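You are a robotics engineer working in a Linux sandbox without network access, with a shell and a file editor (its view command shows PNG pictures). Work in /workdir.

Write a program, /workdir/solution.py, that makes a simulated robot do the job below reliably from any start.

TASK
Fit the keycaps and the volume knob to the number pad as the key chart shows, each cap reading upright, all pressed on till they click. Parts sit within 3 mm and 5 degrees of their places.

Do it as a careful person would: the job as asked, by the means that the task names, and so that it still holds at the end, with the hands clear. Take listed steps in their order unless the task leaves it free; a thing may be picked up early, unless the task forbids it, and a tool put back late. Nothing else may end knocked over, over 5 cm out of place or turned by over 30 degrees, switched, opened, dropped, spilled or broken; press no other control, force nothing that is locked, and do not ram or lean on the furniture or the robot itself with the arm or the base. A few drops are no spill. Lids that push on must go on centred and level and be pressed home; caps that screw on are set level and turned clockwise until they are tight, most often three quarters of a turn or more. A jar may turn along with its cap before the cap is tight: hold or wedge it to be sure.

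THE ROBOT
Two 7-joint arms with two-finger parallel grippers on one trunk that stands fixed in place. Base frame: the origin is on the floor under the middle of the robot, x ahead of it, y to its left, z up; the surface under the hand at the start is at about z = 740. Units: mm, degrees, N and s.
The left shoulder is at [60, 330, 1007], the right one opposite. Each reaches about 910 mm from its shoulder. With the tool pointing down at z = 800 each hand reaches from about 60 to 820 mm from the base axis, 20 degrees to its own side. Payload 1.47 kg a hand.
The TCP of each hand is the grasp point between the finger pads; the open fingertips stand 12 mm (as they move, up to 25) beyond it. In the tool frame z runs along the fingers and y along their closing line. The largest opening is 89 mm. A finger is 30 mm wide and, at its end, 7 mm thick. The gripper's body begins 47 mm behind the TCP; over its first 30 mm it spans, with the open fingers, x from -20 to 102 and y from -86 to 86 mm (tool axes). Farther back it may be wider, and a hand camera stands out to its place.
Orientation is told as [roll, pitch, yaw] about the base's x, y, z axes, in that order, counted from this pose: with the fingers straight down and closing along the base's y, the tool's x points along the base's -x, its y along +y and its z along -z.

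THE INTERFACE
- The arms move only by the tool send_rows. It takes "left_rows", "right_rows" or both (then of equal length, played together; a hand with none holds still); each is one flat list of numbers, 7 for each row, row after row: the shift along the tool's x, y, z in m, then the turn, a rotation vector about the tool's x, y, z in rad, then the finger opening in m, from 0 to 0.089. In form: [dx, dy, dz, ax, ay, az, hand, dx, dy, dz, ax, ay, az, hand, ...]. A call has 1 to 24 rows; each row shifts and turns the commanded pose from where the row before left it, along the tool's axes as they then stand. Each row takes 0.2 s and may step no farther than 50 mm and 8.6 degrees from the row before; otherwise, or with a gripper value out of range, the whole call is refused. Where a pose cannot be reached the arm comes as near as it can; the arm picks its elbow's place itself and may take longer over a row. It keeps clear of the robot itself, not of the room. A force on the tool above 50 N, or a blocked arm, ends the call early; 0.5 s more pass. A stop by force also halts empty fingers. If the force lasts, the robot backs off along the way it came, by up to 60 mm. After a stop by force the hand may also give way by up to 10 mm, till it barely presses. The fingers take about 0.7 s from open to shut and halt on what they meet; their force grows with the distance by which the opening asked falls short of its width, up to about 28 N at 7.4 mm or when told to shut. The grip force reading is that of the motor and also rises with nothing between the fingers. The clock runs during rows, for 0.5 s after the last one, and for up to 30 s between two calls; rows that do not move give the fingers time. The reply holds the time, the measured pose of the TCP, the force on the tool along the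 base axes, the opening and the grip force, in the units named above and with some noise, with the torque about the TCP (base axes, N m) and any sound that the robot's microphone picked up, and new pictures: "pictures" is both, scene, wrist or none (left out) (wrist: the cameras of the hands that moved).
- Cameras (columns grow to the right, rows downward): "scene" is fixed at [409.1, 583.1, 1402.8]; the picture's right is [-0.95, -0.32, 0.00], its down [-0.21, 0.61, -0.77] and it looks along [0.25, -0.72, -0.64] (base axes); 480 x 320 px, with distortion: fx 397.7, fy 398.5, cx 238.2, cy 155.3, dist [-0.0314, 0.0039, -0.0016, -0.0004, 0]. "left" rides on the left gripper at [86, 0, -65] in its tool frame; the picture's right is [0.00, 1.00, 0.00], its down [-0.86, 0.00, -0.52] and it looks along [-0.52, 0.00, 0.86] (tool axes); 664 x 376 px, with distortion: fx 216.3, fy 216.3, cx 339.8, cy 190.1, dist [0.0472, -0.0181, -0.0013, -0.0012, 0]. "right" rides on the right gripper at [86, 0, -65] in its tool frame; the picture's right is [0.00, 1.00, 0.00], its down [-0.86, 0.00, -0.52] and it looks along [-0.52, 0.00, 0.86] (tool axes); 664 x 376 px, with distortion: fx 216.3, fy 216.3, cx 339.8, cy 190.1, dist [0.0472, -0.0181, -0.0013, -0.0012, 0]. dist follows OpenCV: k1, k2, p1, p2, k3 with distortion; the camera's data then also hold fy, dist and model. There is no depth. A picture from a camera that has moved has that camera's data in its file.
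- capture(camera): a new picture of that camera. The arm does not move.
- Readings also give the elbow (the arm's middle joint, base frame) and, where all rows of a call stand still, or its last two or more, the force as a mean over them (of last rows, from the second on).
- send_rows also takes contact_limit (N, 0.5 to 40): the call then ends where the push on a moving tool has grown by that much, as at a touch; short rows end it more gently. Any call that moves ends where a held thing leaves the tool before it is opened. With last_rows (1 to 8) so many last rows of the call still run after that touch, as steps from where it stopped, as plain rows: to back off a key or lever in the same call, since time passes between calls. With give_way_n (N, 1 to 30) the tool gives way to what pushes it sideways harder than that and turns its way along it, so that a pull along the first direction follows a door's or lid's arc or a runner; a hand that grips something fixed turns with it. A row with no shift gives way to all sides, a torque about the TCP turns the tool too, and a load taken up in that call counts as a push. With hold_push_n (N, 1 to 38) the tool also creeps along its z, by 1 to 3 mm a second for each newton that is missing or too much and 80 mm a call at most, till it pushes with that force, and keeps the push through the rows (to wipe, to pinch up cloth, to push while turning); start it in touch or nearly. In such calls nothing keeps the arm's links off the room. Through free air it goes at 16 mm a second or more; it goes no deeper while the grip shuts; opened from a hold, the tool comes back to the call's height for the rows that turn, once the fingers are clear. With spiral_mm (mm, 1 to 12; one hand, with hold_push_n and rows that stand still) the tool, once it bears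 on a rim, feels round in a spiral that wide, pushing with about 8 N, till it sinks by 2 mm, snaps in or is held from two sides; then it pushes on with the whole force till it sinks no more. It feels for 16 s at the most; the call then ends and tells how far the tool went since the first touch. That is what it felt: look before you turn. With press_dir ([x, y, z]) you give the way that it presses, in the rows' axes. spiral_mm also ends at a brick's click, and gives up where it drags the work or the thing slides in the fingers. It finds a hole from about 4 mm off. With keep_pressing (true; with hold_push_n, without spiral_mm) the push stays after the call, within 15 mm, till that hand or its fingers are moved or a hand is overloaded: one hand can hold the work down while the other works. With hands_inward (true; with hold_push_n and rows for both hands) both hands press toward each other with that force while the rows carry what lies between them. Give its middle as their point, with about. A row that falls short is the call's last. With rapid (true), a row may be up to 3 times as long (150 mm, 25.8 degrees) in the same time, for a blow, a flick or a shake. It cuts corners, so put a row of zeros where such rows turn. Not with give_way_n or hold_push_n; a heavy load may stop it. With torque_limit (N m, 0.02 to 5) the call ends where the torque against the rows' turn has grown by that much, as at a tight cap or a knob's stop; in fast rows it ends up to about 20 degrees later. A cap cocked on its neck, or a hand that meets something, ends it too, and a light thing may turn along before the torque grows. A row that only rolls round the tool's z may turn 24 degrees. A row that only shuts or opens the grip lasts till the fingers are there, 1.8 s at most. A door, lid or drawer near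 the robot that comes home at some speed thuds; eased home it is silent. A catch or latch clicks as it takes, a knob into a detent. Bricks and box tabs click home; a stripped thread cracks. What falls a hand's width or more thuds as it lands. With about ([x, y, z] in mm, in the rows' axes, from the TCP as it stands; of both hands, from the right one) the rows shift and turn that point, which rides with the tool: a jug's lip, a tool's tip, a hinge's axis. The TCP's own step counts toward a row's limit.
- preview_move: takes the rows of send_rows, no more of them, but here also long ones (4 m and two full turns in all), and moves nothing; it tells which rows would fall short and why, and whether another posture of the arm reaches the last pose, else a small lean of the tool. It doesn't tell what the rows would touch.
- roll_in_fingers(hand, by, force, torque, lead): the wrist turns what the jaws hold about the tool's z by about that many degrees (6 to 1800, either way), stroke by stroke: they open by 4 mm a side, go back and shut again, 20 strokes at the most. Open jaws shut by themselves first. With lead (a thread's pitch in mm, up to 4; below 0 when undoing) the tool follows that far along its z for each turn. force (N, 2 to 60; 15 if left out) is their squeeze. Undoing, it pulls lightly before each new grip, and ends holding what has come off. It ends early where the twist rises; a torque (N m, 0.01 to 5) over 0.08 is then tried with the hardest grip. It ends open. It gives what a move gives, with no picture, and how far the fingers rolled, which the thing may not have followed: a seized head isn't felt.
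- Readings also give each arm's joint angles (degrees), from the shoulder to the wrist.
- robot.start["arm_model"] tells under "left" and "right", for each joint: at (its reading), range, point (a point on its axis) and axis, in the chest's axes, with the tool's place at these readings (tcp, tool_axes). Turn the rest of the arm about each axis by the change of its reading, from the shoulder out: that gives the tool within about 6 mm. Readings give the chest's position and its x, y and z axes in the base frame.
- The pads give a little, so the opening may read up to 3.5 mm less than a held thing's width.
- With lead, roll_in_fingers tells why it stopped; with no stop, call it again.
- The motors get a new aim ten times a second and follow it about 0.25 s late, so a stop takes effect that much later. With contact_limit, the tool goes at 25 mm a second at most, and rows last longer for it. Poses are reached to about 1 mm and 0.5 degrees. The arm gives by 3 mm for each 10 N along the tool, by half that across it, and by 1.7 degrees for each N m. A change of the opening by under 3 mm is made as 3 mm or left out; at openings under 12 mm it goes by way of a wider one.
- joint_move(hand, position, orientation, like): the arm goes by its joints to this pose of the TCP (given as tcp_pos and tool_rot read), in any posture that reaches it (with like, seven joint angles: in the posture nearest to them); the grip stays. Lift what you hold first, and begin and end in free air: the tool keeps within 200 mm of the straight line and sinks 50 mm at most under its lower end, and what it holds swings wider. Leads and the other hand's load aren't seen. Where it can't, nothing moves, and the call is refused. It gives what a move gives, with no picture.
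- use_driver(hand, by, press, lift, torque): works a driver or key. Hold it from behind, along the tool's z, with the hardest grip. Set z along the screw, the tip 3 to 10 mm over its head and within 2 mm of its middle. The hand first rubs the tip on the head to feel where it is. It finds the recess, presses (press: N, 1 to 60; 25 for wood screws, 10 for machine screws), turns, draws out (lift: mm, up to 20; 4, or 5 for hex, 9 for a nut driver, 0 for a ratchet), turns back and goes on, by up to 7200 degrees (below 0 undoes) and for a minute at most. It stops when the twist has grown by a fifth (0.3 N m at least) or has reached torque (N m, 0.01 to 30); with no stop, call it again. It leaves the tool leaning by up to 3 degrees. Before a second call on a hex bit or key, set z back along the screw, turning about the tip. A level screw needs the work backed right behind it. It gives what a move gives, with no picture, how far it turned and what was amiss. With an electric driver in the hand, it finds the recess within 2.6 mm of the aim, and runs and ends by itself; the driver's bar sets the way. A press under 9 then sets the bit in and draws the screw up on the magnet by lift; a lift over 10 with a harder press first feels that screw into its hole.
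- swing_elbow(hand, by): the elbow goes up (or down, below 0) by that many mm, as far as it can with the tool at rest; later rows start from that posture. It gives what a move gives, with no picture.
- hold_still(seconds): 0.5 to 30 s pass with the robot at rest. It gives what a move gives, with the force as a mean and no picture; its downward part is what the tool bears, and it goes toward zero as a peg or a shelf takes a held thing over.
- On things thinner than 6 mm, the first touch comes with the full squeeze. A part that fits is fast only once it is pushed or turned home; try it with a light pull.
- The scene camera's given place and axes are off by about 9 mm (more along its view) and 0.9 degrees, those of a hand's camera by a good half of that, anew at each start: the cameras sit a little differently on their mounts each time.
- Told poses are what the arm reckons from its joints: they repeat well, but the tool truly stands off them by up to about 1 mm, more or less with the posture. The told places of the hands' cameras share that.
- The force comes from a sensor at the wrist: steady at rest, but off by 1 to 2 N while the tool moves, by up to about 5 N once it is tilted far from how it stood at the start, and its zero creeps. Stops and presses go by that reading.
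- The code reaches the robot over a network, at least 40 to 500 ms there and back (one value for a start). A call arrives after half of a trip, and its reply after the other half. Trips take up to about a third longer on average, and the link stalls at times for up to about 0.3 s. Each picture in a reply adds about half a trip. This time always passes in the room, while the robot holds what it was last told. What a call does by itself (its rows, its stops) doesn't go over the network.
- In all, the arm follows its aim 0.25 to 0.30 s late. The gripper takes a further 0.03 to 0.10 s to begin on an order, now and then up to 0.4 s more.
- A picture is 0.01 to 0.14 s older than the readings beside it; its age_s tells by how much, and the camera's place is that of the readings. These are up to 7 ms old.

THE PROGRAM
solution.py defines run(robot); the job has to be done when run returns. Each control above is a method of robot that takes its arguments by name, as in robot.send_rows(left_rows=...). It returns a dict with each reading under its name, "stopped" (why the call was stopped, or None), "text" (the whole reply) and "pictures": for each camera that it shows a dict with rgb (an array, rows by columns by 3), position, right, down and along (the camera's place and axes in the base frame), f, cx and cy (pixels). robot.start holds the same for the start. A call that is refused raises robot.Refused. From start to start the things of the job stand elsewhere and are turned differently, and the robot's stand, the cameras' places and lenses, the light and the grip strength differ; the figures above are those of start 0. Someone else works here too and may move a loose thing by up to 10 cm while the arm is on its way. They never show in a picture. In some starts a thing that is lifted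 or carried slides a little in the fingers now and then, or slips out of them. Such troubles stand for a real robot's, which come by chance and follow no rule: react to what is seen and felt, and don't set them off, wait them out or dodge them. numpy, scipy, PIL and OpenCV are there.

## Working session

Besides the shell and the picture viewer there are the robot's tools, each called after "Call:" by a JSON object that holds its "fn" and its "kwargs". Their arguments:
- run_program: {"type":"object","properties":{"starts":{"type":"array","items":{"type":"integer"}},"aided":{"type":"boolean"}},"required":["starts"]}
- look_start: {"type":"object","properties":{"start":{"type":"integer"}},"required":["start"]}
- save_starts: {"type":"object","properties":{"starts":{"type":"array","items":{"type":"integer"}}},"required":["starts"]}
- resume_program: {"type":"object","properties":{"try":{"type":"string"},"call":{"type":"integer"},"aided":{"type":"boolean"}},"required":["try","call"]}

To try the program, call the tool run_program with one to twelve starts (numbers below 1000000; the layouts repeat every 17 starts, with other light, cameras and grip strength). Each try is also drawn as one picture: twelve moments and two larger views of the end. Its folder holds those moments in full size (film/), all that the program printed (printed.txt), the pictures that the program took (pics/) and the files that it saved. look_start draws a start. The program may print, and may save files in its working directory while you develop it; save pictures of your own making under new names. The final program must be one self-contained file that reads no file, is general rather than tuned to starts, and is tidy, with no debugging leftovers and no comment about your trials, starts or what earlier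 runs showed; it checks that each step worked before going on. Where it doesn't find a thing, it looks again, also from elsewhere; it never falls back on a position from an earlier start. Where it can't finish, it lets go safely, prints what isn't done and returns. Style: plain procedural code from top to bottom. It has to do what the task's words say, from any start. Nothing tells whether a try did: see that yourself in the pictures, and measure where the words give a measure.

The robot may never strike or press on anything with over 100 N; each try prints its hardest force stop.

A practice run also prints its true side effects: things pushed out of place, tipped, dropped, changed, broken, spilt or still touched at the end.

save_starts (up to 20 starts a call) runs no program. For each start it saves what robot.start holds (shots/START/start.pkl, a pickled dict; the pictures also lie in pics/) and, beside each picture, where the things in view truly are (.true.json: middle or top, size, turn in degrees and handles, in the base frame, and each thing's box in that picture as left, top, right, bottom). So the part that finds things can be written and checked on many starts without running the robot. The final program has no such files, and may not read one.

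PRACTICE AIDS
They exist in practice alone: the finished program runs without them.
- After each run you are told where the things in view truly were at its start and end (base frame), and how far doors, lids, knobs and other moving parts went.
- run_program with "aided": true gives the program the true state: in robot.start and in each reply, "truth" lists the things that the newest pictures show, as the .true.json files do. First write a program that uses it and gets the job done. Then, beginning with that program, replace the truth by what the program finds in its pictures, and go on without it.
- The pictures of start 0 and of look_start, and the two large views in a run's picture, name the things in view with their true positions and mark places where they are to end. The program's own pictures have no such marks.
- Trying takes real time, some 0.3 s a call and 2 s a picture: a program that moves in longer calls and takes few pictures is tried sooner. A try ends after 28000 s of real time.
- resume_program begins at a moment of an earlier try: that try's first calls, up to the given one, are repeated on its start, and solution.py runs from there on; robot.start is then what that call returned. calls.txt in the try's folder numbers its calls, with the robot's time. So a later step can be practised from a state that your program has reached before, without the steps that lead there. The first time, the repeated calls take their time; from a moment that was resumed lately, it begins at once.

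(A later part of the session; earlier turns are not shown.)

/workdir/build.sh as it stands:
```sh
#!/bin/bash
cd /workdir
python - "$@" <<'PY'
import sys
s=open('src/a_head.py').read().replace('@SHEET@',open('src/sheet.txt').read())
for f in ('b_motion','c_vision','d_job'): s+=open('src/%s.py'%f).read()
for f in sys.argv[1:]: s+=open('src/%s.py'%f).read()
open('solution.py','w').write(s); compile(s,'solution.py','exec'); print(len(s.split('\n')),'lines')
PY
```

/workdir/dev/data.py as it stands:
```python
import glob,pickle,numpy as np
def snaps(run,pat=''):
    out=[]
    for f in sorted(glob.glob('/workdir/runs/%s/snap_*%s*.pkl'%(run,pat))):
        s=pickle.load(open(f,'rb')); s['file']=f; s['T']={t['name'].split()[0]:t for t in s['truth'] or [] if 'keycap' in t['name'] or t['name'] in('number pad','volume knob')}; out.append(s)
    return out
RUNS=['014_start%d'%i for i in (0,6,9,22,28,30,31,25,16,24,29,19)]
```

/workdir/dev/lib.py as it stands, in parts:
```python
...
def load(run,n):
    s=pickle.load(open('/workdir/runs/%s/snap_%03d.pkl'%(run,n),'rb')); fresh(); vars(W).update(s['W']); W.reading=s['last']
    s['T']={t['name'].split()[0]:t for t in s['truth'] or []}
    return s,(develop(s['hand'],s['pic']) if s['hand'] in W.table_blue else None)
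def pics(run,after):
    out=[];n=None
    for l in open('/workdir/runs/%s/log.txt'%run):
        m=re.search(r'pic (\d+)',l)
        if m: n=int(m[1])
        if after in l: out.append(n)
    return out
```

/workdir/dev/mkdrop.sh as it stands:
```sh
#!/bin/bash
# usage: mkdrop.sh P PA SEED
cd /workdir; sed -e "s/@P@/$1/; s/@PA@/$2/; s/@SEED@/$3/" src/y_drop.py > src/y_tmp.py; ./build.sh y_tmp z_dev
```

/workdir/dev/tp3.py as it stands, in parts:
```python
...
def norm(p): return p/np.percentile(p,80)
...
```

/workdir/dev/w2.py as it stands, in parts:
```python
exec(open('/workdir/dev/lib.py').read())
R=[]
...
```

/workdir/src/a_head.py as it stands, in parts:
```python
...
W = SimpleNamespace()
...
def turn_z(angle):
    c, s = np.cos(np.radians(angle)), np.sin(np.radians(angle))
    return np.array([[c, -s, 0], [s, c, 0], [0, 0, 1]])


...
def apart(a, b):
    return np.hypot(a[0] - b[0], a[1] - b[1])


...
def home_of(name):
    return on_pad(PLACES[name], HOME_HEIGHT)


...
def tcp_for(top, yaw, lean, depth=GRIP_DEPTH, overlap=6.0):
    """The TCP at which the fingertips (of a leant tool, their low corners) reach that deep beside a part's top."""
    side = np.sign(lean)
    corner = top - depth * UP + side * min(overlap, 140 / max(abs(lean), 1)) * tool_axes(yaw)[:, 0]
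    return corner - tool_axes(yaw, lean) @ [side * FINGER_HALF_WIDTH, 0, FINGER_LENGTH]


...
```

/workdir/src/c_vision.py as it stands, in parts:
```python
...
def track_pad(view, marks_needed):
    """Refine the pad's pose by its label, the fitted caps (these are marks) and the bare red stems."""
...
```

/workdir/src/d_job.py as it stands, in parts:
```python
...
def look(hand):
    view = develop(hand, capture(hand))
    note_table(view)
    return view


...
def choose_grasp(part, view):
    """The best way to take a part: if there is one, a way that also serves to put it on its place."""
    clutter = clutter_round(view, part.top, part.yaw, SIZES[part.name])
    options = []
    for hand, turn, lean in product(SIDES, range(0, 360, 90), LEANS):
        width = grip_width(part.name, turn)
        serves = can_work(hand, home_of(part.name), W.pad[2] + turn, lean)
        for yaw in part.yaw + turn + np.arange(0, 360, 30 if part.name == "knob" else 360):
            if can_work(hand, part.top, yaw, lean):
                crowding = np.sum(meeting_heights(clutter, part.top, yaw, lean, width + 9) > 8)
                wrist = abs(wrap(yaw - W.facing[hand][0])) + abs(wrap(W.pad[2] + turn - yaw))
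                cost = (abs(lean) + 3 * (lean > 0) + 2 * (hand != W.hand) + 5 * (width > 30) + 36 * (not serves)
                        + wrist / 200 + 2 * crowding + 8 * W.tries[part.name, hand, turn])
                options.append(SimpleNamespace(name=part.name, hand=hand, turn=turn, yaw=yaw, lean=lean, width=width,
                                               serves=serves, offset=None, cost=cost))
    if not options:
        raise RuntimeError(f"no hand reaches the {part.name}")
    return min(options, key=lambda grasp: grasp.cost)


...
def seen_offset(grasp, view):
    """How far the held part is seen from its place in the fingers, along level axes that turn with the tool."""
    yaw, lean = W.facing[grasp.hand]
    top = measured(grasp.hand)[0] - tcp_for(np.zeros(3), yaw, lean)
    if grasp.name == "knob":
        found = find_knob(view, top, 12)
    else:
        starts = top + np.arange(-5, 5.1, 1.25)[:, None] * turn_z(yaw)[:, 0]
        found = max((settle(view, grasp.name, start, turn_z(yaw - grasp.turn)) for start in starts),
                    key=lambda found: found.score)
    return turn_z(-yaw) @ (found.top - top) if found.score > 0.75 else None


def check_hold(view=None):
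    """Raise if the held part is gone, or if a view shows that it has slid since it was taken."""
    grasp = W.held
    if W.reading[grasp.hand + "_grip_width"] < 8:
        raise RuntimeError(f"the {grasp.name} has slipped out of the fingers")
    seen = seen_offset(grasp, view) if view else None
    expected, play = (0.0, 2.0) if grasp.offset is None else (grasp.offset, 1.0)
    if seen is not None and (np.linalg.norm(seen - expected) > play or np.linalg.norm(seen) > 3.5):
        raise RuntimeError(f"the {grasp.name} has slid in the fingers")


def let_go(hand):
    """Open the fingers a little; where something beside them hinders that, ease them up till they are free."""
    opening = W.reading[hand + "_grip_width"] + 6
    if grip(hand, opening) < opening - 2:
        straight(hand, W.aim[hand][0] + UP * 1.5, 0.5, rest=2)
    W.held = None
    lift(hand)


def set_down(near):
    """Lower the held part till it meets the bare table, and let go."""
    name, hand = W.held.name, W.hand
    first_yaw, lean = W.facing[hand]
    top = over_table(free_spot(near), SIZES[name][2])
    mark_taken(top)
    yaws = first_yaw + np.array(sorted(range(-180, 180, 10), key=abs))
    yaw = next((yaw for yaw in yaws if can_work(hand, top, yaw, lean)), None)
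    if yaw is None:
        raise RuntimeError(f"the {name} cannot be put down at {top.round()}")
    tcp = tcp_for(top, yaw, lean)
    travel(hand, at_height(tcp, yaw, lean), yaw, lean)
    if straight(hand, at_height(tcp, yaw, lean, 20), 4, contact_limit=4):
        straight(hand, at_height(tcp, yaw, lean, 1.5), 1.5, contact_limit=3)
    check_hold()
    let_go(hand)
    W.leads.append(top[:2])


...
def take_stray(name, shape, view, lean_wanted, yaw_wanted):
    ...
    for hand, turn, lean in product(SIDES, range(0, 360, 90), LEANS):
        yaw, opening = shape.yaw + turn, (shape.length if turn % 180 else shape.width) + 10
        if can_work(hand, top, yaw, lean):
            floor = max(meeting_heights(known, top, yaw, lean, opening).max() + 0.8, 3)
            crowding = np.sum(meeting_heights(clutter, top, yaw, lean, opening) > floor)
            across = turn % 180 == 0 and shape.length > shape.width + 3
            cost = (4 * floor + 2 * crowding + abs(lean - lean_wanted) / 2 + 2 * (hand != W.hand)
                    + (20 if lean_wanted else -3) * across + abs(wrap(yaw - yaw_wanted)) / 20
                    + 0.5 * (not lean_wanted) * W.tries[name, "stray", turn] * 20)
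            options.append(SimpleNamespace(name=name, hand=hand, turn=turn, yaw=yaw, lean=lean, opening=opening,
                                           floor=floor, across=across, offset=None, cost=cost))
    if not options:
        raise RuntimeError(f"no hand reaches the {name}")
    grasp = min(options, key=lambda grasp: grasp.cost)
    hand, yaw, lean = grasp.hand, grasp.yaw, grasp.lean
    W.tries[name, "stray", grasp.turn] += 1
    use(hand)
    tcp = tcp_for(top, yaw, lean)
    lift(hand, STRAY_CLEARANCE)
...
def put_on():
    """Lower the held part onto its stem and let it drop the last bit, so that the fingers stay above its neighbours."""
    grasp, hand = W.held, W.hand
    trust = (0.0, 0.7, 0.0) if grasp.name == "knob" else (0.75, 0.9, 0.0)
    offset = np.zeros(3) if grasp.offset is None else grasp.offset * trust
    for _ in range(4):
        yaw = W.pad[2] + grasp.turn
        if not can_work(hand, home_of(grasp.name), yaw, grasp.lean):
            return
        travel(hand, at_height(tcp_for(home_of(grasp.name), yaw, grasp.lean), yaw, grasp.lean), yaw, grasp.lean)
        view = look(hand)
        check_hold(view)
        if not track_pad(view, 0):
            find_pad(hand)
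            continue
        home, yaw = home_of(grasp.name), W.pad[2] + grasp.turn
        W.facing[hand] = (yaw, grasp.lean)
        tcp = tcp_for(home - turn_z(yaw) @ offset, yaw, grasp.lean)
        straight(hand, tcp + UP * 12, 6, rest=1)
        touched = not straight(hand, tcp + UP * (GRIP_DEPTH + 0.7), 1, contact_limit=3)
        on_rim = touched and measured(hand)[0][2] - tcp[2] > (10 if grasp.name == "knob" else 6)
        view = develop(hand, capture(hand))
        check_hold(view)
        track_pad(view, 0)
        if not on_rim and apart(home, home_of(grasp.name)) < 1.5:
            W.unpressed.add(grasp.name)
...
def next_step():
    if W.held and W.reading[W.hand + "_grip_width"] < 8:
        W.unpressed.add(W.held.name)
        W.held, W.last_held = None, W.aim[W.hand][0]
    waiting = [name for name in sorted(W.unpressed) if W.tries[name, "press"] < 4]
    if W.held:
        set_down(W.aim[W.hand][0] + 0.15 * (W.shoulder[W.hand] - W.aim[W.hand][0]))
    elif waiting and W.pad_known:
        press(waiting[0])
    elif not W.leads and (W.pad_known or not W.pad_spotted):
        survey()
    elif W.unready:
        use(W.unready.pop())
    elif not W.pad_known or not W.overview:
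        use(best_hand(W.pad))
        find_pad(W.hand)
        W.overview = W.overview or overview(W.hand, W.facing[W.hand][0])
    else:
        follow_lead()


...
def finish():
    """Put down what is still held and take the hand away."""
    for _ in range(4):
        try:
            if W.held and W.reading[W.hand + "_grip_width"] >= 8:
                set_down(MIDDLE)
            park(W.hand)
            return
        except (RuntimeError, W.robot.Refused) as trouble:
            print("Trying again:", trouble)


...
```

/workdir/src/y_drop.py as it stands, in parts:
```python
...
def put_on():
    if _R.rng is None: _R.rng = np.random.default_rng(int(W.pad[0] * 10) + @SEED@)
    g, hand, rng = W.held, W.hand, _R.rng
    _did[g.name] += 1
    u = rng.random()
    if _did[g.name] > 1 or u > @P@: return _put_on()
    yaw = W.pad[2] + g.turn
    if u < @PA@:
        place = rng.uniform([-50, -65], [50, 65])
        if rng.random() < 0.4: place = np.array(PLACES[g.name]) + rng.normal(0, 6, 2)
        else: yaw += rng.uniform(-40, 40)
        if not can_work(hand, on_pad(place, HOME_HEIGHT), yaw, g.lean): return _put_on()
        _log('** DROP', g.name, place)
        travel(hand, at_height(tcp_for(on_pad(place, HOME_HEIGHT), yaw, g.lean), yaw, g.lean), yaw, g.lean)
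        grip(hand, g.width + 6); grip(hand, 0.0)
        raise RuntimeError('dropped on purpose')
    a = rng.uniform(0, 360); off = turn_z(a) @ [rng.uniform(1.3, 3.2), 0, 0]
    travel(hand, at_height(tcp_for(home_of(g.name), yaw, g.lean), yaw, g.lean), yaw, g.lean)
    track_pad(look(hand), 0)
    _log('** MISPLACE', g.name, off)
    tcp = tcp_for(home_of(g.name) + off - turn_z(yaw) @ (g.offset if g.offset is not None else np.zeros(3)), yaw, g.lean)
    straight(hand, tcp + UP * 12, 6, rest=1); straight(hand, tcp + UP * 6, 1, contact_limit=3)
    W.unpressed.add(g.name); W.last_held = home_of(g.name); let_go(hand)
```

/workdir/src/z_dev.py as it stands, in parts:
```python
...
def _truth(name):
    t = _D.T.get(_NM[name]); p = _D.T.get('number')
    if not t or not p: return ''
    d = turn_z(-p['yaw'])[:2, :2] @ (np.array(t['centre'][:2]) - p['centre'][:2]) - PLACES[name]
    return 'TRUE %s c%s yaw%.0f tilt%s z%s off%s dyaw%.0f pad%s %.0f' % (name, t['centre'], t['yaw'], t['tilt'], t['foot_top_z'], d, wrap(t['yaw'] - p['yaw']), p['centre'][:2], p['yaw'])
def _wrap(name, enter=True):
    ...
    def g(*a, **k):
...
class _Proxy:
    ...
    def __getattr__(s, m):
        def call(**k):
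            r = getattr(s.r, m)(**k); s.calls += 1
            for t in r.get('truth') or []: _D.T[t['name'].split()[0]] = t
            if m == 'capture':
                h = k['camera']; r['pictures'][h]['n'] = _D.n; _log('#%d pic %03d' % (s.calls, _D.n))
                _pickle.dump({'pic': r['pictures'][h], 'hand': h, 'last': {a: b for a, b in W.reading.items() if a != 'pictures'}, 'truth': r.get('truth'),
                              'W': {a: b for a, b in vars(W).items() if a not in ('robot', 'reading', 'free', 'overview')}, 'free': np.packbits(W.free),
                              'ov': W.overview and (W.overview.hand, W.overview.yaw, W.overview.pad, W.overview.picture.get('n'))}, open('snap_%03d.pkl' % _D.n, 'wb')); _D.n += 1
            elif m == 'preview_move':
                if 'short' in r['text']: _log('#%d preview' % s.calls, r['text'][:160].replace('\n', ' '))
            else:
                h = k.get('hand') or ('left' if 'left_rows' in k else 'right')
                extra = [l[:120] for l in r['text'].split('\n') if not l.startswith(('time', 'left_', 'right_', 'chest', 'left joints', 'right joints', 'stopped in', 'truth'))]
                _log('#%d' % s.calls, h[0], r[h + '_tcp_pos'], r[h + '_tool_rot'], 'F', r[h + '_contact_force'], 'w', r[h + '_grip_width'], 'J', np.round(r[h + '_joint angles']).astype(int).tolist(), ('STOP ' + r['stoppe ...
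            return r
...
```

```bash
cd /workdir; cat > dev/rep.py <<'EOF'
import sys,re
for r in sys.argv[1:]:
    print(r); cur=''
    for l in open('/workdir/runs/%s/log.txt'%r):
        if '>pick' in l:
            print(cur); m=re.search(r'name=(\S+) hand=(\w)\w+ turn=(\d+) yaw=\S+ lean=(\S+) .*serves=(\w)',l); cur='%s %s %s t%s l%s %s |'%(l.split()[0],*m.groups()); st='pick'
        elif '=seen_offset' in l: cur+=' '+re.sub(r' +',' ',l.split('->')[1].strip()).replace(' 0. ]',']').replace(' 0.]',']').replace('[ ','[')
        elif '>press' in l: st='press'; cur+=' P'
        elif 'TRUE' in l and cur.endswith(' P'): cur+='(%s %s)'%(re.search(r'tilt\S+',l)[0],re.search(r'dyaw\S+',l)[0])
        elif '>twist' in l: cur+=' TW%s'%l.split()[-1]
        elif 'snap' in l: cur+=' snap%s'%re.search(r'F \[.*?, .*?, (.*?)\]',l)[1]
        elif '!!' in l: cur+=' !!'+l.split('!!')[1].strip()[14:60]
        elif '**' in l: cur+=' '+l.split('**')[1].strip()
        elif re.search('>rescue|>roll_over|>survey|>find_pad|>take_stray',l): cur+=' '+l.split()[1]
        elif '=track_pad' in l and 'False' in l: cur+=' tpF'
        elif 'END' in l: cur+=' '+l.strip()
    print(cur)
EOF
python dev/rep.py 016_start18
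```

```text
016_start18
 >survey >find_pad tpF
130.9 7 l t0 l0 T | [0.8 1.4] [1.2 -1.5] !!the 7 has slid in the fingers')
162.3 7 l t90 l0 T | [0.6 -0.5] [0.9 -0.5] [0.6 -0.5] P(tilt0 dyaw2) snap18.3
208.1 6 l t270 l-12 F | [-0.6 -0.7]
232.8 6 l t180 l-12 T | [-1.1 -1.3] [-1.7 0.6] !!the 6 has slid in the fingers')
267.8 6 l t90 l-12 T | [0. -0.2] [-0.4 -0.5] [-0.1 -0.4] P(tilt0 dyaw-2) snap11.3
312.3 + l t90 l-12 T | [-0.3 -1.6] [-0.5 -0.3] !!the + has slid in the fingers')
339.9 + l t270 l12 T | [1.6 0.1] [2.1 -0.] [2.1] P(tilt0 dyaw0) snap21.0
395.0 - l t180 l-12 T | [0.2 -1.4] [0. 1.1] !!the - has slid in the fingers')
432.2 - l t90 l-12 T | [1. -0.2] [0.9 -0.4] [0.8 -0.3] P(tilt0 dyaw3) TW-2.26 P(tilt0 dyaw0) snap21.1
495.1 2 l t90 l-12 T | [-0.3 -0.9] [-0.3 -0.9] [-0.5 -0.3] P(tilt0 dyaw1) snap16.5
539.7 4 l t270 l0 T | [-0.5 -0.] [2.1 -0.] !!the 4 has slid in the fingers')
570.8 4 l t0 l0 T | [1.5 -1.3] [1. -1.6] [1.1 -1.5] P(tilt0 dyaw1) snap17.9
626.2 5 l t180 l-12 T | [-0.4 -0.2] [0.9 1.1] !!the 5 has slid in the fingers')
654.8 5 l t90 l-12 T | [0.2 -0.6] [-0.1 -0.3] [0.4 -0.5] P(tilt0 dyaw1) snap21.9
703.2 9 l t180 l0 T | [1.3 -0.3] [1.9 1.2] !!the 9 has slid in the fingers')
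730.5 9 l t270 l0 T | [0.5 0.1] [0.4 0.2] [0.4] P(tilt0 dyaw1) snap23.7
781.6 Enter r t180 l-24 T | [-0.2 0.7] [-0.6 0.3] [-0.2 0.5] P(tilt0 dyaw0) snap24.5
853.8 Del l t90 l-18 T | [0.9 -0.3] [-1.8 -0.2] !!the Del has slid in the fingers')
894.4 Del r t180 l-18 T | [-0.2 0.5] [0.2 0.4] [0.3 0.3] P(tilt0 dyaw-2) snap15.7
957.1 3 l t90 l-12 T | [-0.1 0.7] [-2.1 -0.3] !!the 3 has slid in the fingers')
993.9 3 l t270 l12 T | [1.4 0.1] [2. 0.2] [1.6 -0.1] P(tilt0 dyaw-1) snap16.6
1048.5 knob l t180 l0 T | [0.1 1.2] [1.3 1.] !!the knob has slid in the fingers')
1074.5 knob l t90 l0 T | [-0.4 -0.2] [0.2 -0.] [-0. -0.1] P(tilt0 dyaw162) snap24.9
1121.5 8 l t0 l0 T | [-0.2 -1.1] [0.7 -1.5] !!the 8 has slid in the fingers')
1148.8 8 l t270 l0 T | [0.1 0.1] [-0.3 0.3] [-0.2 0.5] P(tilt0 dyaw0) snap17.6
1206.4 0 r t180 l-12 T | [0.9 0.2] [1.2 0.7] [1. 0.8] P(tilt0 dyaw-1) snap20.5
1267.2 1 r t180 l-12 T | [0.1 0.5] [0. 0.5] [0.3 0.6] P(tilt0 dyaw-4) TW4.88 P(tilt0 dyaw0) snap16.3 1329.1  END 15
```

```bash
cd /workdir && cat > dev/w3.py <<'EOF'
exec(open('/workdir/dev/lib.py').read())
for r in sys.argv[1:]:
    L=open('/workdir/runs/%s/log.txt'%r).read().split('\n'); out=''
    for i,l in enumerate(L):
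        m=re.search(r'pic (\d+)',l)
        if m: n=int(m[1])
        if '>pick' in l: print(out); name=re.search(r'name=(\S+)',l)[1]; lean=int(re.search(r'lean=(\S+)',l)[1]); out=name.ljust(5); base=None
        if '=seen_offset' in l:
            s=pickle.load(open('/workdir/runs/%s/snap_%03d.pkl'%(r,n),'rb')); h=s['hand']; yaw,lean=s['W']['facing'][h]
            t=[t for t in s['truth'] if t['name'].startswith(MN[name])]
            if not t: continue
            t=t[0]; top=np.array(s['last'][h+'_tcp_pos'])-tcp_for(np.zeros(3),yaw,lean)
            true=turn_z(-yaw)@(np.r_[t['centre'][:2],t['foot_top_z'][1]]-top)
            out+=' | seen %-12s z%4.1f t%d w%.1f'%(re.sub(r' +',' ',l.split('->')[1].strip())[1:-4],true[2],t['tilt'],s['last'][h+'_grip_width'])
    print(out)
EOF
python dev/w3.py 016_start18; grep -n ">twist" -A8 runs/016_start18/log.txt | cut -c1-170
```

```text
7     | seen 0.8 1.4      z 0.2 t0 w15.2 | seen  1.2 -1.5    z 0.2 t0 w15.2
7     | seen  0.6 -0.5    z 0.3 t0 w15.2 | seen  0.9 -0.5    z 1.3 t0 w15.2 | seen  0.6 -0.5    z 0.9 t0 w15.2
6     | seen -0.6 -0.7    z 0.1 t0 w15.2
6     | seen -1.1 -1.3    z 0.6 t1 w15.2 | seen -1.7 0.6     z 0.9 t1 w15.2
6     | seen  0. -0.2     z 0.1 t0 w15.2 | seen -0.4 -0.5    z 0.4 t0 w15.2 | seen -0.1 -0.4    z 0.6 t0 w15.2
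+     | seen -0.3 -1.6    z 0.3 t0 w15.2 | seen -0.5 -0.3    z 0.2 t0 w15.2
+     | seen 1.6 0.1      z 0.9 t0 w15.6 | seen  2.1 -0.     z 1.1 t0 w15.6 | seen 2.1 0.       z 1.4 t0 w15.6
-     | seen  0.2 -1.4    z 0.6 t1 w15.2 | seen 0. 1.1       z 0.1 t0 w15.2
-     | seen  1. -0.2     z 1.0 t0 w15.6 | seen  0.9 -0.4    z 1.1 t0 w15.6 | seen  0.8 -0.3    z 1.6 t0 w15.6
2     | seen -0.3 -0.9    z 0.7 t0 w15.2 | seen -0.3 -0.9    z 0.8 t0 w15.2 | seen -0.5 -0.3    z 1.1 t0 w15.2
4     | seen -0.5 -0.     z 0.0 t0 w15.2 | seen  2.1 -0.     z 0.7 t0 w15.2
4     | seen  1.5 -1.3    z 1.0 t1 w15.6 | seen  1. -1.6     z 1.6 t0 w15.6 | seen  1.1 -1.5    z 0.9 t0 w15.6
5     | seen -0.4 -0.2    z 0.8 t0 w15.6 | seen 0.9 1.1      z 1.5 t1 w15.6
5     | seen  0.2 -0.6    z 0.6 t0 w15.2 | seen -0.1 -0.3    z 0.5 t0 w15.2 | seen  0.4 -0.5    z 0.8 t0 w15.2
9     | seen  1.3 -0.3    z 0.5 t0 w15.2 | seen 1.9 1.2      z 0.9 t0 w15.2
9     | seen 0.5 0.1      z 0.8 t0 w15.6 | seen 0.4 0.2      z 1.2 t0 w15.6 | seen 0.4 0.       z 0.6 t0 w15.6
Enter | seen -0.2 0.7     z 0.4 t0 w37.2 | seen -0.6 0.3     z 0.9 t0 w37.2 | seen -0.2 0.5     z 0.7 t0 w37.2
Del   | seen  0.9 -0.3    z 0.6 t0 w15.2 | seen -1.8 -0.2    z 0.7 t0 w15.2
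Del   | seen -0.2 0.5     z 0.7 t0 w15.2 | seen 0.2 0.4      z 0.4 t0 w15.2 | seen 0.3 0.3      z 0.6 t0 w15.2
3     | seen -0.1 0.7     z 0.9 t1 w15.6 | seen -2.1 -0.3    z 0.5 t0 w15.6
3     | seen 1.4 0.1      z 0.4 t0 w15.2 | seen 2. 0.2       z 0.9 t0 w15.2 | seen  1.6 -0.1    z 1.0 t0 w15.2
knob  | seen 0.1 1.2      z 0.6 t0 w20.0 | seen 1.3 1.       z 0.7 t0 w20.0
knob  | seen -0.4 -0.2    z 0.7 t0 w19.6 | seen  0.2 -0.     z 0.4 t0 w19.6 | seen -0. -0.1     z 1.2 t0 w19.6
8     | seen -0.2 -1.1    z 0.3 t0 w15.2 | seen  0.7 -1.5    z 0.5 t1 w15.2
8     | seen 0.1 0.1      z 0.0 t1 w15.2 | seen -0.3 0.3     z 0.1 t1 w15.2 | seen -0.2 0.5     z-0.2 t0 w15.2
0     | seen 0.9 0.2      z 2.0 t0 w15.6 | seen 1.2 0.7      z 2.4 t0 w15.6 | seen 1. 0.8       z 1.8 t0 w15.6
1     | seen 0.1 0.5      z 1.2 t0 w15.6 | seen 0. 0.5       z 1.3 t0 w15.6 | seen 0.3 0.6      z 1.7 t0 w15.6
466: 463.6    >twist left [737.   73.3 796.8] [728.8  82.4 770.4] -2.26
467- 463.6      #307 l [736.6, 73.3, 797.5] [0.0, 6.0, 132.1] F [0.6, -0.3, 2.8] w 0.0 J [14, 61, 13, 53, -10, 61, -24]  
468- 465.1      #308 l [736.4, 73.1, 797.1] [-0.1, 5.9, 129.8] F [-0.4, -0.3, 4.6] w 0.0 J [14, 62, 13, 53, -10, 61, -26]  
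469- 467.0    #309 l [736.1, 73.0, 798.4] [0.0, 5.8, 129.8] F [0.1, -0.4, 0.3] w 0.0 J [14, 61, 13, 53, -10, 62, -26]  
470- 468.3  >press -
471- 468.3    #310 l [735.7, 73.4, 818.0] [0.0, 5.8, 129.8] F [0.0, -0.3, -0.2] w 0.0 J [14, 60, 13, 52, -10, 64, -26]  
472- 469.4    #312 l [690.3, 107.8, 834.1] [0.0, 0.2, 129.7] F [-0.2, -0.2, 0.0] w 0.0 J [11, 48, 13, 69, -10, 64, -26]  
473- 471.3    #313 pic 064
474- 471.3    =track_pad 1 -> True
--
1335:1297.2    >twist right [715.   13.3 797.2] [708.    7.  769.6] 4.88
1336-1297.2      #878 r [715.2, 13.4, 798.1] [-0.2, 12.0, -138.0] F [0.9, 1.6, 3.0] w 0.0 J [17, 60, 18, 59, -15, 51, -9]  
1337-1298.7      #879 r [713.8, 13.4, 798.2] [0.0, 12.2, -133.4] F [0.4, 0.7, 3.6] w 0.0 J [16, 60, 19, 60, -15, 51, -14]  
1338-1300.6    #880 r [713.8, 13.5, 799.8] [0.0, 12.1, -133.4] F [0.3, 0.6, 0.2] w 0.0 J [16, 60, 19, 60, -15, 52, -14]  
1339-1301.7  >press 1
1340-1301.7    #881 r [713.6, 12.6, 818.5] [0.0, 12.2, -133.4] F [0.2, 0.5, 0.2] w 0.0 J [16, 58, 19, 60, -15, 53, -14]  
1341-1302.8    #883 r [675.5, -14.0, 834.0] [-0.1, -0.1, -133.3] F [0.1, 0.6, 0.2] w 0.0 J [18, 56, 18, 56, -15, 70, -13]  
1342-1304.9    #884 pic 170
1343-1304.9    =track_pad 1 -> True
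```

```bash
cd /workdir && python - <<'EOF'
s=open('src/d_job.py').read()
def rep(a,b):
    global s
    assert s.count(a)==1,(a,s.count(a)); s=s.replace(a,b)
rep('serves=serves, offset=None,','serves=serves, offset=np.zeros(3),')
rep('across=across, offset=None, cost','across=across, cost')
rep('if found.score > 0.75 else None\n','if found.score > 0.75 else grasp.offset\n')
a=s.index('def check_hold('); b=s.index('def let_go(')
s=s[:a]+'''def holding():
    return W.held is not None and W.reading[W.hand + "_grip_width"] > 8


def check_hold(view):
    """The held part's offset in the fingers. A shift toward the camera may as well be a slide downward: that raises."""
    if not holding():
        raise RuntimeError(f"the {W.held.name} has slipped out of the fingers")
    offset = seen_offset(W.held, view)
    if offset[0] < W.held.offset[0] - 1.3 or np.linalg.norm(offset) > 4:
        raise RuntimeError(f"the {W.held.name} has slid in the fingers")
    return offset


'''+s[b:]
rep('''    check_hold()
    let_go(hand)
    W.leads.append(top[:2])
''','''    let_go(hand)
    W.leads.append(top[:2])
''')
rep('''    trust = (0.0, 0.7, 0.0) if grasp.name == "knob" else (0.75, 0.9, 0.0)
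    offset = np.zeros(3) if grasp.offset is None else grasp.offset * trust
''','')
rep('''        view = look(hand)
        check_hold(view)
''','''        view = look(hand)
        offset = check_hold(view)
''')
rep('turn_z(yaw) @ offset, yaw','0.85 * turn_z(yaw) @ offset, yaw')
rep('''        check_hold(view)
        track_pad(view, 0)
        if not on_rim and apart(home, home_of(grasp.name)) < 1.5:
''','''        steady = apart(check_hold(view), offset) < 1.2
        track_pad(view, 0)
        if steady and not on_rim and apart(home, home_of(grasp.name)) < 1.5:
''')
rep('''    if W.held and W.reading[W.hand + "_grip_width"] < 8:
''','''    if W.held and not holding():
''')
rep('''if W.held and W.reading[W.hand + "_grip_width"] >= 8:''','if holding():')
rep('''                    + 0.5 * (not lean_wanted) * W.tries[name, "stray", turn] * 20)''','''                    + 10 * (not lean_wanted) * W.tries[name, "stray", turn])''')
open('src/d_job.py','w').write(s)
s=open('src/y_drop.py').read()
s=s.replace("(g.offset if g.offset is not None else np.zeros(3))","seen").replace("    track_pad(look(hand), 0)\n","    view = look(hand); seen = check_hold(view); track_pad(view, 0)\n")
open('src/y_drop.py','w').write(s)
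EOF
dev/mkdrop.sh 0.8 0.5 1
```

```text
1318 lines
```

Call:
{"fn": "run_program", "kwargs": {"starts": [0,9,6], "aided": true}}

```text
start 0: the program ran to its end; ended at 2095 s after 1326 calls; force stops 0; side effects: none; picture: runs/017_start0/film.png
truly, at the start (base frame, mm): number pad middle [659.0, -25.0, 754.0], turned 83.0 degrees; volume knob middle [585.0, 96.0, 747.0], turned 93.0 degrees; seven keycap middle [502.0, -108.0, 746.0], turned 176.0 degrees; eight keycap middle [672.0, -116.0, 746.0], turned -67.0 degrees; nine keycap middle [634.0, -132.0, 746.0], turned -16.0 degrees; minus keycap middle [656.0, 219.0, 746.0], turned 86.0 degrees; four keycap middle [533.0, 37.0, 746.0], turned 122.0 degrees; five keycap middle [525.0, -20.0, 746.0], turned -153.0 degrees; six keycap middle [436.0, 57.0, 746.0], turned -48.0 degrees; plus keycap middle [734.0, -177.0, 746.0], turned 30.0 degrees; one keycap middle [575.0, -137.0, 746.0], turned -133.0 degrees; two keycap middle [382.0, 77.0, 746.0], turned 124.0 degrees; three keycap middle [664.0, -232.0, 746.0], turned 153.0 degrees; enter keycap middle [564.0, 156.0, 746.0], turned -42.0 degrees; zero keycap middle [459.0, -87.0, 746.0], turned 119.0 degrees; point keycap middle [426.0, -5.0, 746.0], turned 95.0 degrees
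truly, at the end (base frame, mm): number pad middle [658.0, -27.0, 754.0], turned 84.0 degrees; volume knob middle [612.0, 12.0, 764.0], turned 97.0 degrees; seven keycap middle [638.0, -58.0, 765.0], turned 84.0 degrees; eight keycap middle [640.0, -36.0, 765.0], turned 83.0 degrees; nine keycap middle [643.0, -14.0, 765.0], turned 85.0 degrees; minus keycap middle [645.0, 8.0, 765.0], turned 84.0 degrees; four keycap middle [660.0, -60.0, 765.0], turned 84.0 degrees; five keycap middle [662.0, -38.0, 765.0], turned 85.0 degrees; six keycap middle [665.0, -16.0, 765.0], turned 84.0 degrees; plus keycap middle [667.0, 6.0, 765.0], turned 83.0 degrees; one keycap middle [682.0, -62.0, 765.0], turned 83.0 degrees; two keycap middle [684.0, -40.0, 765.0], turned 83.0 degrees; three keycap middle [686.0, -19.0, 765.0], turned 84.0 degrees; enter keycap middle [700.0, 2.0, 765.0], turned 84.0 degrees; zero keycap middle [705.0, -54.0, 765.0], turned 84.0 degrees; point keycap middle [708.0, -21.0, 765.0], turned 83.0 degrees
Trying again: dropped on purpose
Trying again: the fingers missed the 5
Trying again: the fingers missed the 5
Trying again: dropped on purpose
Trying again: dropped on purpose
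Trying again: the fingers missed the Del
Trying again: the fingers missed the Del
Trying again: the fingers missed the Del
Trying again: the fingers missed the Del
Trying again: the fingers missed the Del
Trying again: the fingers missed the Del
Trying again: the fingers missed the Del
Trying again: the fingers missed the Del
Trying again: the fingers missed the Del
Trying again: the fingers missed the Del
Trying again: the fingers missed the Del
Trying again: dropped on purpose
Trying again: dropped on purpose
Trying again: the fingers missed the -
Trying again: the right hand was stopped: stopped in row 3 (right hand): the held thing left the tool; the commanded pose is now the measured one
Trying again: the fingers missed the -
All parts are on and have clicked.

start 9: the program ran to its end; ended at 2030 s after 1390 calls; force stops 0; side effects: none; picture: runs/017_start9/film.png
truly, at the start (base frame, mm): number pad middle [622.0, -37.0, 754.0], turned -14.0 degrees; volume knob middle [401.0, -189.0, 747.0], turned 20.0 degrees; seven keycap middle [532.0, 221.0, 746.0], turned 97.0 degrees; eight keycap middle [562.0, 73.0, 746.0], turned 61.0 degrees; nine keycap middle [710.0, -391.0, 746.0], turned -73.0 degrees; minus keycap middle [630.0, -255.0, 746.0], turned -27.0 degrees; four keycap middle [437.0, 102.0, 746.0], turned 117.0 degrees; five keycap middle [627.0, 164.0, 746.0], turned -106.0 degrees; six keycap middle [571.0, -150.0, 746.0], turned -84.0 degrees; plus keycap middle [559.0, -313.0, 746.0], turned -143.0 degrees; one keycap middle [485.0, -268.0, 746.0], turned 90.0 degrees; two keycap middle [529.0, -116.0, 746.0], turned 92.0 degrees; three keycap middle [519.0, -54.0, 746.0], turned -120.0 degrees; enter keycap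 middle [495.0, -101.0, 746.0], turned -178.0 degrees; zero keycap middle [453.0, 37.0, 746.0], turned 30.0 degrees; point keycap middle [532.0, 144.0, 746.0], turned 52.0 degrees
truly, at the end (base frame, mm): number pad middle [622.0, -36.0, 754.0], turned -14.0 degrees; volume knob middle [564.0, 66.0, 750.0], turned 76.0 degrees; seven keycap middle [594.0, -12.0, 765.0], turned -15.0 degrees; eight keycap middle [616.0, -17.0, 765.0], turned -14.0 degrees; nine keycap middle [637.0, -23.0, 765.0], turned -14.0 degrees; minus keycap middle [658.0, -28.0, 765.0], turned -13.0 degrees; four keycap middle [589.0, -33.0, 765.0], turned -15.0 degrees; five keycap middle [610.0, -39.0, 765.0], turned -14.0 degrees; six keycap middle [632.0, -44.0, 765.0], turned -16.0 degrees; plus keycap middle [653.0, -49.0, 765.0], turned -14.0 degrees; one keycap middle [584.0, -55.0, 765.0], turned -14.0 degrees; two keycap middle [605.0, -60.0, 765.0], turned -14.0 degrees; three keycap middle [626.0, -65.0, 765.0], turned -15.0 degrees; enter keycap middle [645.0, -81.0, 765.0], turned -14.0 degrees; zero keycap middle [589.0, -79.0, 765.0], turned -14.0 degrees; point keycap middle [621.0, -87.0, 765.0], turned -14.0 degrees
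Trying again: the 3 has slid in the fingers
Trying again: the right hand was stopped: stopped in row 8 (right hand): the held thing left the tool; the commanded pose is now the measured one
Trying again: dropped on purpose
Trying again: dropped on purpose
Trying again: dropped on purpose
Trying again: the right hand was stopped: stopped in row 6 (right hand): the held thing left the tool; the commanded pose is now the measured one
Trying again: dropped on purpose
Trying again: the fingers did not get a proper hold of the knob
Trying again: the knob is no longer where it was
Trying again: the fingers did not get a proper hold of the knob
Trying again: the fingers did not get a proper hold of the knob
Trying again: the fingers did not get a proper hold of the knob
Trying again: the fingers did not get a proper hold of the knob
Trying again: the fingers did not get a proper hold of the knob
Trying again: the fingers did not get a proper hold of the knob
Trying again: the fingers did not get a proper hold of the knob
Trying again: the fingers did not get a proper hold of the knob
Trying again: the knob at [565.  65.] is left alone
Trying again: the knob at [565.  65.] is left alone
Trying again: the knob at [565.  65.] is left alone
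Trying again: the knob at [565.  65.] is left alone
Not done: knob

start 6: the program ran to its end; ended at 1744 s after 1261 calls; force stops 0; side effects: none; picture: runs/017_start6/film.png
truly, at the start (base frame, mm): number pad middle [491.0, -173.0, 754.0], turned -115.0 degrees; volume knob middle [632.0, 29.0, 747.0], turned 67.0 degrees; seven keycap middle [589.0, -62.0, 746.0], turned 27.0 degrees; eight keycap middle [591.0, -21.0, 746.0], turned -81.0 degrees; nine keycap middle [614.0, -192.0, 746.0], turned 154.0 degrees; minus keycap middle [688.0, -268.0, 746.0], turned 34.0 degrees; four keycap middle [612.0, -248.0, 746.0], turned 154.0 degrees; five keycap middle [645.0, 89.0, 746.0], turned -134.0 degrees; six keycap middle [622.0, -113.0, 746.0], turned -19.0 degrees; plus keycap middle [680.0, -211.0, 746.0], turned 121.0 degrees; one keycap middle [709.0, -37.0, 746.0], turned -98.0 degrees; two keycap middle [687.0, -160.0, 746.0], turned 172.0 degrees; three keycap middle [542.0, 97.0, 746.0], turned 166.0 degrees; enter keycap middle [480.0, -33.0, 746.0], turned 22.0 degrees; zero keycap middle [598.0, 180.0, 746.0], turned -37.0 degrees; point keycap middle [421.0, 5.0, 746.0], turned -34.0 degrees
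truly, at the end (base frame, mm): number pad middle [490.0, -181.0, 754.0], turned -113.0 degrees; volume knob middle [523.0, -231.0, 764.0], turned 74.0 degrees; seven keycap middle [519.0, -157.0, 765.0], turned -112.0 degrees; eight keycap middle [510.0, -177.0, 765.0], turned -113.0 degrees; nine keycap middle [502.0, -198.0, 765.0], turned -111.0 degrees; minus keycap middle [493.0, -218.0, 765.0], turned -112.0 degrees; four keycap middle [499.0, -148.0, 765.0], turned -111.0 degrees; five keycap middle [490.0, -169.0, 765.0], turned -115.0 degrees; six keycap middle [481.0, -189.0, 765.0], turned -113.0 degrees; plus keycap middle [473.0, -209.0, 765.0], turned -113.0 degrees; one keycap middle [478.0, -140.0, 765.0], turned -114.0 degrees; two keycap middle [470.0, -160.0, 765.0], turned -112.0 degrees; three keycap middle [461.0, -180.0, 765.0], turned -113.0 degrees; enter keycap middle [442.0, -196.0, 765.0], turned -113.0 degrees; zero keycap middle [454.0, -141.0, 765.0], turned -113.0 degrees; point keycap middle [441.0, -172.0, 765.0], turned -113.0 degrees
Trying again: dropped on purpose
Trying again: dropped on purpose
Trying again: dropped on purpose
Trying again: dropped on purpose
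Trying again: the fingers missed the Del
Trying again: the right hand was stopped: stopped in row 3 (right hand): the held thing left the tool; the commanded pose is now the measured one
Trying again: the fingers missed the Del
Trying again: the fingers missed the Del
Trying again: the fingers missed the Del
Trying again: the fingers missed the Del
Trying again: the fingers missed the Del
Trying again: the fingers missed the Del
Trying again: the fingers missed the Del
Trying again: the fingers missed the Del
Trying again: the right hand was stopped: stopped in row 3 (right hand): the held thing left the tool; the commanded pose is now the measured one
Trying again: the right hand was stopped: stopped in row 3 (right hand): the held thing left the tool; the commanded pose is now the measured one
Trying again: the fingers missed the Del
Trying again: dropped on purpose
Trying again: the 2 has slid in the fingers
Trying again: dropped on purpose
Trying again: dropped on purpose
All parts are on and have clicked.
```

```bash
cd /workdir; python dev/rep.py $(ls runs | grep ^017) | cut -c1-420
```

```text
017_start0
 >survey >find_pad
138.5 8 r t0 l0 T | [0. 0.3] [-1.1 -0.1] MISPLACE 8 [ 1.8 -2.2  0. ] P(tilt21 dyaw11) >rescue >take_stray
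201.8 8 r t180 l0 T | [0. -0.1] [0.7 -0.] [0.4 0.4] P(tilt0 dyaw-1) snap24.8
249.0 9 r t270 l0 T | [0.3] [-0. -0.3] [0.6 -0.2] P(tilt0 dyaw1) snap25.4
299.5 + r t0 l0 T | [1.3 -0.3] [1.1 -0.2] MISPLACE + [0.4 2.1 0. ] P(tilt0 dyaw-1) snap12.6
353.3 knob r t0 l0 T | [0.2 -0.4] [0.5 -0.5] MISPLACE knob [-1.3 -2.   0. ] P(tilt16 dyaw3) >rescue >take_stray
404.4 knob r t90 l0 T | [-0.3 -0.1] [0.4] [0.1 0.1] P(tilt0 dyaw13) snap19.4
448.4 5 r t0 l0 T | [0.5 0.1] DROP 5 [-12.3   1.8] !!dropped on purpose') P(tilt100 dyaw-100) >rescue >take_stray !!the fingers missed the 5') P(tilt131 dyaw-96) >rescue >take_stray !!the fingers missed the 5') P(tilt131 dyaw-78) >rescue
514.2 1 r t270 l0 T | [0.3 0.2] [0.6 -0.3] MISPLACE 1 [ 2.5 -1.8  0. ] P(tilt0 dyaw143) snap23.0
569.7 4 r t180 l0 T | [-0.1 0.2] [-0.2 0.1] MISPLACE 4 [-0.4  2.   0. ] P(tilt0 dyaw38) snap19.1 >roll_over >take_stray >roll_over >take_stray
698.1 5 r t270 l0 T | [0.8 -0.] [0.5 -0.3] [0.7 0.1] P(tilt0 dyaw1) snap24.8
755.8 3 r t180 l0 T | [0.6 -0.1] [0.4 0.5] MISPLACE 3 [-1.6 -0.6  0. ] P(tilt0 dyaw-1) snap16.4
802.1 7 r t90 l0 T | [1.1 0.4] [0.5 -0.1] [0.3 -0.2] P(tilt0 dyaw1) snap19.7
850.1 0 r t0 l0 T | [1.2 -0.2] [0.8 -0.2] [1. -0.4] P(tilt0 dyaw-1) snap22.8
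900.0 Enter l t90 l-12 T | [-0.6 -0.6] DROP Enter [ 30.6 -30.3] !!dropped on purpose') P(tilt6 dyaw19) >rescue >take_stray
975.6 Enter r t90 l-12 T | [-0.2 -0.2] [-0.1 -0.3] [0.1 -0.2] P(tilt0 dyaw0) snap24.7
1028.6 Del r t90 l-12 T | [0.8 -0.2] DROP Del [-29.5 -60.1] !!dropped on purpose') P(tilt97 dyaw1) >rescue >take_stray !!the fingers missed the Del') P(tilt97 dyaw1) >rescue >take_stray !!the fingers missed the Del') P(tilt97 dyaw0) >rescue >take_stray !!the fingers missed the Del') P(tilt97 dyaw0) >rescue >take_stray !!the fingers missed the Del') P(tilt97 dyaw0) >rescue >take_stray !!the fingers missed the Del') P(
1454.7 Del r t180 l-12 T | [0.9] [0.2 0.2] [0.8 0.1] P(tilt0 dyaw-1) snap25.1
1512.0 6 r t270 l0 T | [0. 0.5] [-0.2 -0.3] MISPLACE 6 [ 1.4 -2.7  0. ] P(tilt30 dyaw69) >rescue >take_stray
1568.4 6 r t90 l0 T | [-0.2 0.2] [-0.1 0.1] [-0.1] P(tilt0 dyaw0) snap23.3
1618.0 2 r t90 l0 T | [0.5 0.1] DROP 2 [43.1 30.2] !!dropped on purpose') P(tilt97 dyaw-64) >rescue >roll_over >take_stray
1693.8 - l t90 l0 T | [-0.1 0.6] DROP - [35.9 18.4] !!dropped on purpose') P(tilt97 dyaw6) >rescue >take_stray !!the fingers missed the -') P !!the right hand was stopped: stopped in row 3 ( P(tilt97 dyaw-8) >rescue >take_stray !!the fingers missed the -') P(tilt97 dyaw-10) >rescue >take_stray >roll_over >take_stray >roll_over >take_stray >roll_over >take_stray
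1905.2 - r t90 l0 T | [0.1 0.4] [-0.4 0.1] [-0.1 0.3] P(tilt0 dyaw0) snap24.2 >roll_over >take_stray >roll_over >take_stray
2026.6 2 r t270 l0 T | [-0.1 -0.1] [0.6 -0.1] [0. 0.1] P(tilt0 dyaw-3) TW3.78 P(tilt0 dyaw-1) snap17.0 2094.6  END 15
017_start6
 >survey >find_pad
129.4 9 r t90 l0 T | [0.5 0.3] [0.6 0.3] MISPLACE 9 [-1.9 -0.4  0. ] P(tilt0 dyaw2) snap17.3
169.8 7 r t270 l0 T | [0.2 0.2] [-0.2 -0.2] [-0.4 -0.2] P(tilt0 dyaw1) snap20.5
212.3 Enter r t90 l0 T | [1.1 -0.1] [1.5 0.5] [1.6 0.6] P(tilt0 dyaw0) snap11.5
256.5 4 r t180 l0 T | [0.4 0.4] DROP 4 [-36.3  -9.2] !!dropped on purpose') P(tilt0 dyaw-6) TW5.55 P(tilt0 dyaw2) snap23.3
313.7 6 r t90 l0 T | [-0.1 -0.1] [0.5] [0.2 0.3] P(tilt0 dyaw0) snap18.8
359.6 + r t180 l0 T | [0.9 0.4] DROP + [-40.8   9.9] !!dropped on purpose') P(tilt97 dyaw-149) >rescue >take_stray >roll_over >take_stray >roll_over >take_stray >roll_over >take_stray
523.3 + r t0 l0 T | [0.4 -0.2] [0.5 0.1] [0.8 0.1] P(tilt0 dyaw0) snap10.5
560.1 8 r t0 l0 T | [0.3 0.2] DROP 8 [-8.1 26.3] !!dropped on purpose') P(tilt97 dyaw2) >rescue >take_stray >roll_over >take_stray
637.4 8 r t270 l0 T | [1.1 0.5] [1.6 -0.1] [1.5 -0.1] P(tilt0 dyaw0) snap24.7
683.0 Del r t180 l0 T | [0.8 -0.2] DROP Del [ 11.7 -15.2] !!dropped on purpose') P(tilt166 dyaw-37) >rescue >take_stray !!the fingers missed the Del') P !!the right hand was stopped: stopped in row 3 ( P(tilt164 dyaw-37) >rescue >take_stray !!the fingers missed the Del') P(tilt164 dyaw-38) >rescue >take_stray !!the fingers missed the Del') P(tilt168 dyaw-42) >rescue >take_stray !!the fingers missed the Del') P(tilt16
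923.9 2 r t0 l0 T | [0.5 -0.1] DROP 2 [38.  -0.7] !!dropped on purpose') P(tilt180 dyaw-25) >rescue >take_stray >roll_over >take_stray >roll_over >take_stray >roll_over >take_stray
1063.2 Del r t270 l0 T | [0.1 0.1] [0.2 -0.4] [0.6 -0.2] P(tilt0 dyaw1) snap19.2 >roll_over >take_stray >roll_over >take_stray
1171.4 2 r t180 l0 T | [0.3 -0.2] [-1.3 -0.1] !!the 2 has slid in the fingers')
1198.1 2 r t270 l0 T | [1. -0.2] [1. -0.2] [1.5 -0.2] P(tilt0 dyaw-2) TW2.86 P(tilt0 dyaw1) snap19.5
1249.9 - r t90 l0 T | [0. 0.] [1.3 -0.1] [1.1 0.1] P(tilt0 dyaw1) snap19.6
1295.4 1 r t0 l-12 T | [0.1 0.5] DROP 1 [-36.2 -21.4] !!dropped on purpose') P(tilt61 dyaw49) >rescue >take_stray >roll_over >take_stray
1372.7 1 r t90 l0 T | [0.5 0.4] [0.5 0.4] [1.1 0.3] P(tilt0 dyaw-1) snap24.9
1428.0 knob r t90 l0 T | [-0.6 0.3] [-0.8] MISPLACE knob [1.3 1.2 0. ] P(tilt0 dyaw-173) snap18.3
1465.5 3 r t180 l0 T | [0.5 0.2] DROP 3 [  8.1 -18.1] !!dropped on purpose') P(tilt134 dyaw14) >rescue >take_stray >roll_over >take_stray >roll_over >take_stray
1593.2 3 r t270 l0 T | [0.2 0.2] [-0.3 -0.1] [0.1 -0.3] P(tilt0 dyaw0) snap19.2
1646.9 5 l t180 l0 T | [1.3 -1.6] [1.8 -0.9] [1.3 -0.8] P(tilt0 dyaw-2) snap17.7
1699.3 0 l t180 l0 T | [0.4 0.3] [1.2 -0.9] [0.9 -0.7] P(tilt0 dyaw0) snap19.5 1744.3  END 15
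017_start9
 >survey >find_pad
137.1 6 r t0 l0 T | [0.1 0.2] [0.4 -0.3] MISPLACE 6 [ 1.7 -0.4  0. ] P(tilt0 dyaw-2) snap12.2
178.6 3 r t90 l0 T | [0.8 -0.1] [-1.4 -0.3] !!the 3 has slid in the fingers')
212.3 3 r t0 l0 T | [0.3 -0.] [0.5 -0.3] [0.1 -0.2] P(tilt0 dyaw-1) snap25.5
267.4 2 r t270 l0 T | [0.5 0.1] [0.1 0.2] MISPLACE 2 [0.5 3.  0. ] P(tilt22 dyaw-22) >rescue >take_stray !!the right hand was stopped: stopped in row 8 ( P(tilt16 dyaw0) >rescue >roll_over >take_stray >roll_over >take_stray
399.2 2 r t90 l0 T | [-0. 0.] [0.4 -0.3] [0.4 -0.3] P(tilt0 dyaw0) snap28.0
449.4 8 r t0 l0 T | [-0.2 -0.4] [-0.2 -0.1] MISPLACE 8 [1.8 0.8 0. ] P(tilt0 dyaw4) TW-4.45 P(tilt0 dyaw0) snap14.1
514.4 Enter r t90 l0 T | [0.7 0.6] [0.7 -0.3] [0.4 -0.1] P(tilt0 dyaw0) snap20.0
567.6 Del r t90 l0 T | [0.8 0.1] DROP Del [25.1 -7.1] !!dropped on purpose') P(tilt97 dyaw-133) >rescue >take_stray >roll_over >take_stray >roll_over >take_stray >roll_over >take_stray
725.8 Del r t180 l0 T | [0.9 0.2] [1.3] [0.8 0.1] P(tilt0 dyaw0) snap14.8
770.6 - r t270 l0 T | [0.7] DROP - [ 1.2 40.5] !!dropped on purpose') P(tilt97 dyaw4) >rescue >take_stray >roll_over >take_stray >roll_over >take_stray >roll_over >take_stray
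932.7 - r t0 l0 T | [0.5 -0.] [0.9 -0.1] [0.9 0.2] P(tilt0 dyaw1) snap18.6
982.3 0 r t0 l0 T | [0.4 -0.2] DROP 0 [-27.1  50.2] !!dropped on purpose') P(tilt0 dyaw-5) >rescue >take_stray
1033.1 0 r t180 l0 T | [-0.3 -0.] [-0.6] [-0.5] P(tilt0 dyaw0) snap28.2
1081.3 4 r t90 l0 T | [0.4 0.2] !!the right hand was stopped: stopped in row 6 ( P(tilt0 dyaw120) >rescue
1105.2 4 r t0 l0 T | [0.7 -0.1] [1. 0.2] [0.8 -0.5] P(tilt0 dyaw-1) snap27.1
1161.8 1 r t270 l0 T | [0.7 -0.1] [0. 0.3] [-0.1 0.3] P(tilt0 dyaw3) TW-3.11 P(tilt0 dyaw0) snap28.7
1225.4 knob r t270 l0 T | [-0.7 0.3] DROP knob [25.4 44.9] !!dropped on purpose') P(tilt90 dyaw127) >rescue >take_stray
1269.8 knob r t0 l0 T | !!the fingers did not get a proper hold of the k
1283.0 knob r t90 l0 T | !!the knob is no longer where it was')
1287.7 knob r t90 l0 T | !!the fingers did not get a proper hold of the k
1300.8 knob l t90 l0 T | !!the fingers did not get a proper hold of the k
1323.8 5 l t180 l0 T | [0.1 0.3] [0.8 1.] [1.3 1.] P(tilt0 dyaw0) snap18.8
1378.9 knob l t0 l0 T | [0.3 -1.5] [0.2 -1.2] [0.6 -1.] [0.2 -1.] [-0.3 -1.3] [-0. -1.1] [0. -1.] [0.3 -1.3] [0.5 -1.]
1451.7 7 l t270 l0 T | [-0.3 -1.1] [1.5 -0.2] MISPLACE 7 [0.5 1.7 0. ] P(tilt0 dyaw-1) snap20.8
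1509.0 knob l t270 l0 T | !!the fingers did not get a proper hold of the k
1540.3 knob r t270 l0 T | !!the fingers did not get a proper hold of the k
1553.2 knob r t0 l0 T | !!the fingers did not get a proper hold of the k
1566.2 knob r t90 l0 T | !!the fingers did not get a proper hold of the k
1579.5 knob l t90 l0 T | !!the fingers did not get a proper hold of the k
1609.2 knob l t0 l0 T | [1.7 -1.3] [1.3 -0.8] [1.7 -1.4] [1.4 -1.3] [1.5 -1.2] [1.8 -1.1] [1.6 -0.9] [1.2 -1.3] [1.6 -1.2]
1668.5 knob l t270 l0 T | !!the fingers did not get a proper hold of the k
1692.5 knob l t180 l-12 T | [0.8 0.6] [0.7 0.5] [0.6 0.3] [0.8 0.2] [0.8] [0.5 0.2] [0.8 -0.] [0.1] [0.6 -0.] !!the knob at [565.  65.] is left alone')
1758.4 + r t90 l0 T | [0.9 -0.2] [0.2 -0.2] MISPLACE + [ 0.7 -1.6  0. ] P(tilt0 dyaw-4) TW3.75 P(tilt0 dyaw0) snap14.3
1823.8 9 r t180 l0 T | [0.6 -0.1] [-0.3 0.1] [-0.5 -0.1] P(tilt0 dyaw3) TW-3.03 P(tilt0 dyaw0) snap25.5 >survey >find_pad !!the knob at [565.  65.] is left alone') >survey >find_pad !!the knob at [565.  65.] is left alone') >survey >find_pad !!the knob at [565.  65.] is left alone') 2029.7  END 14
```

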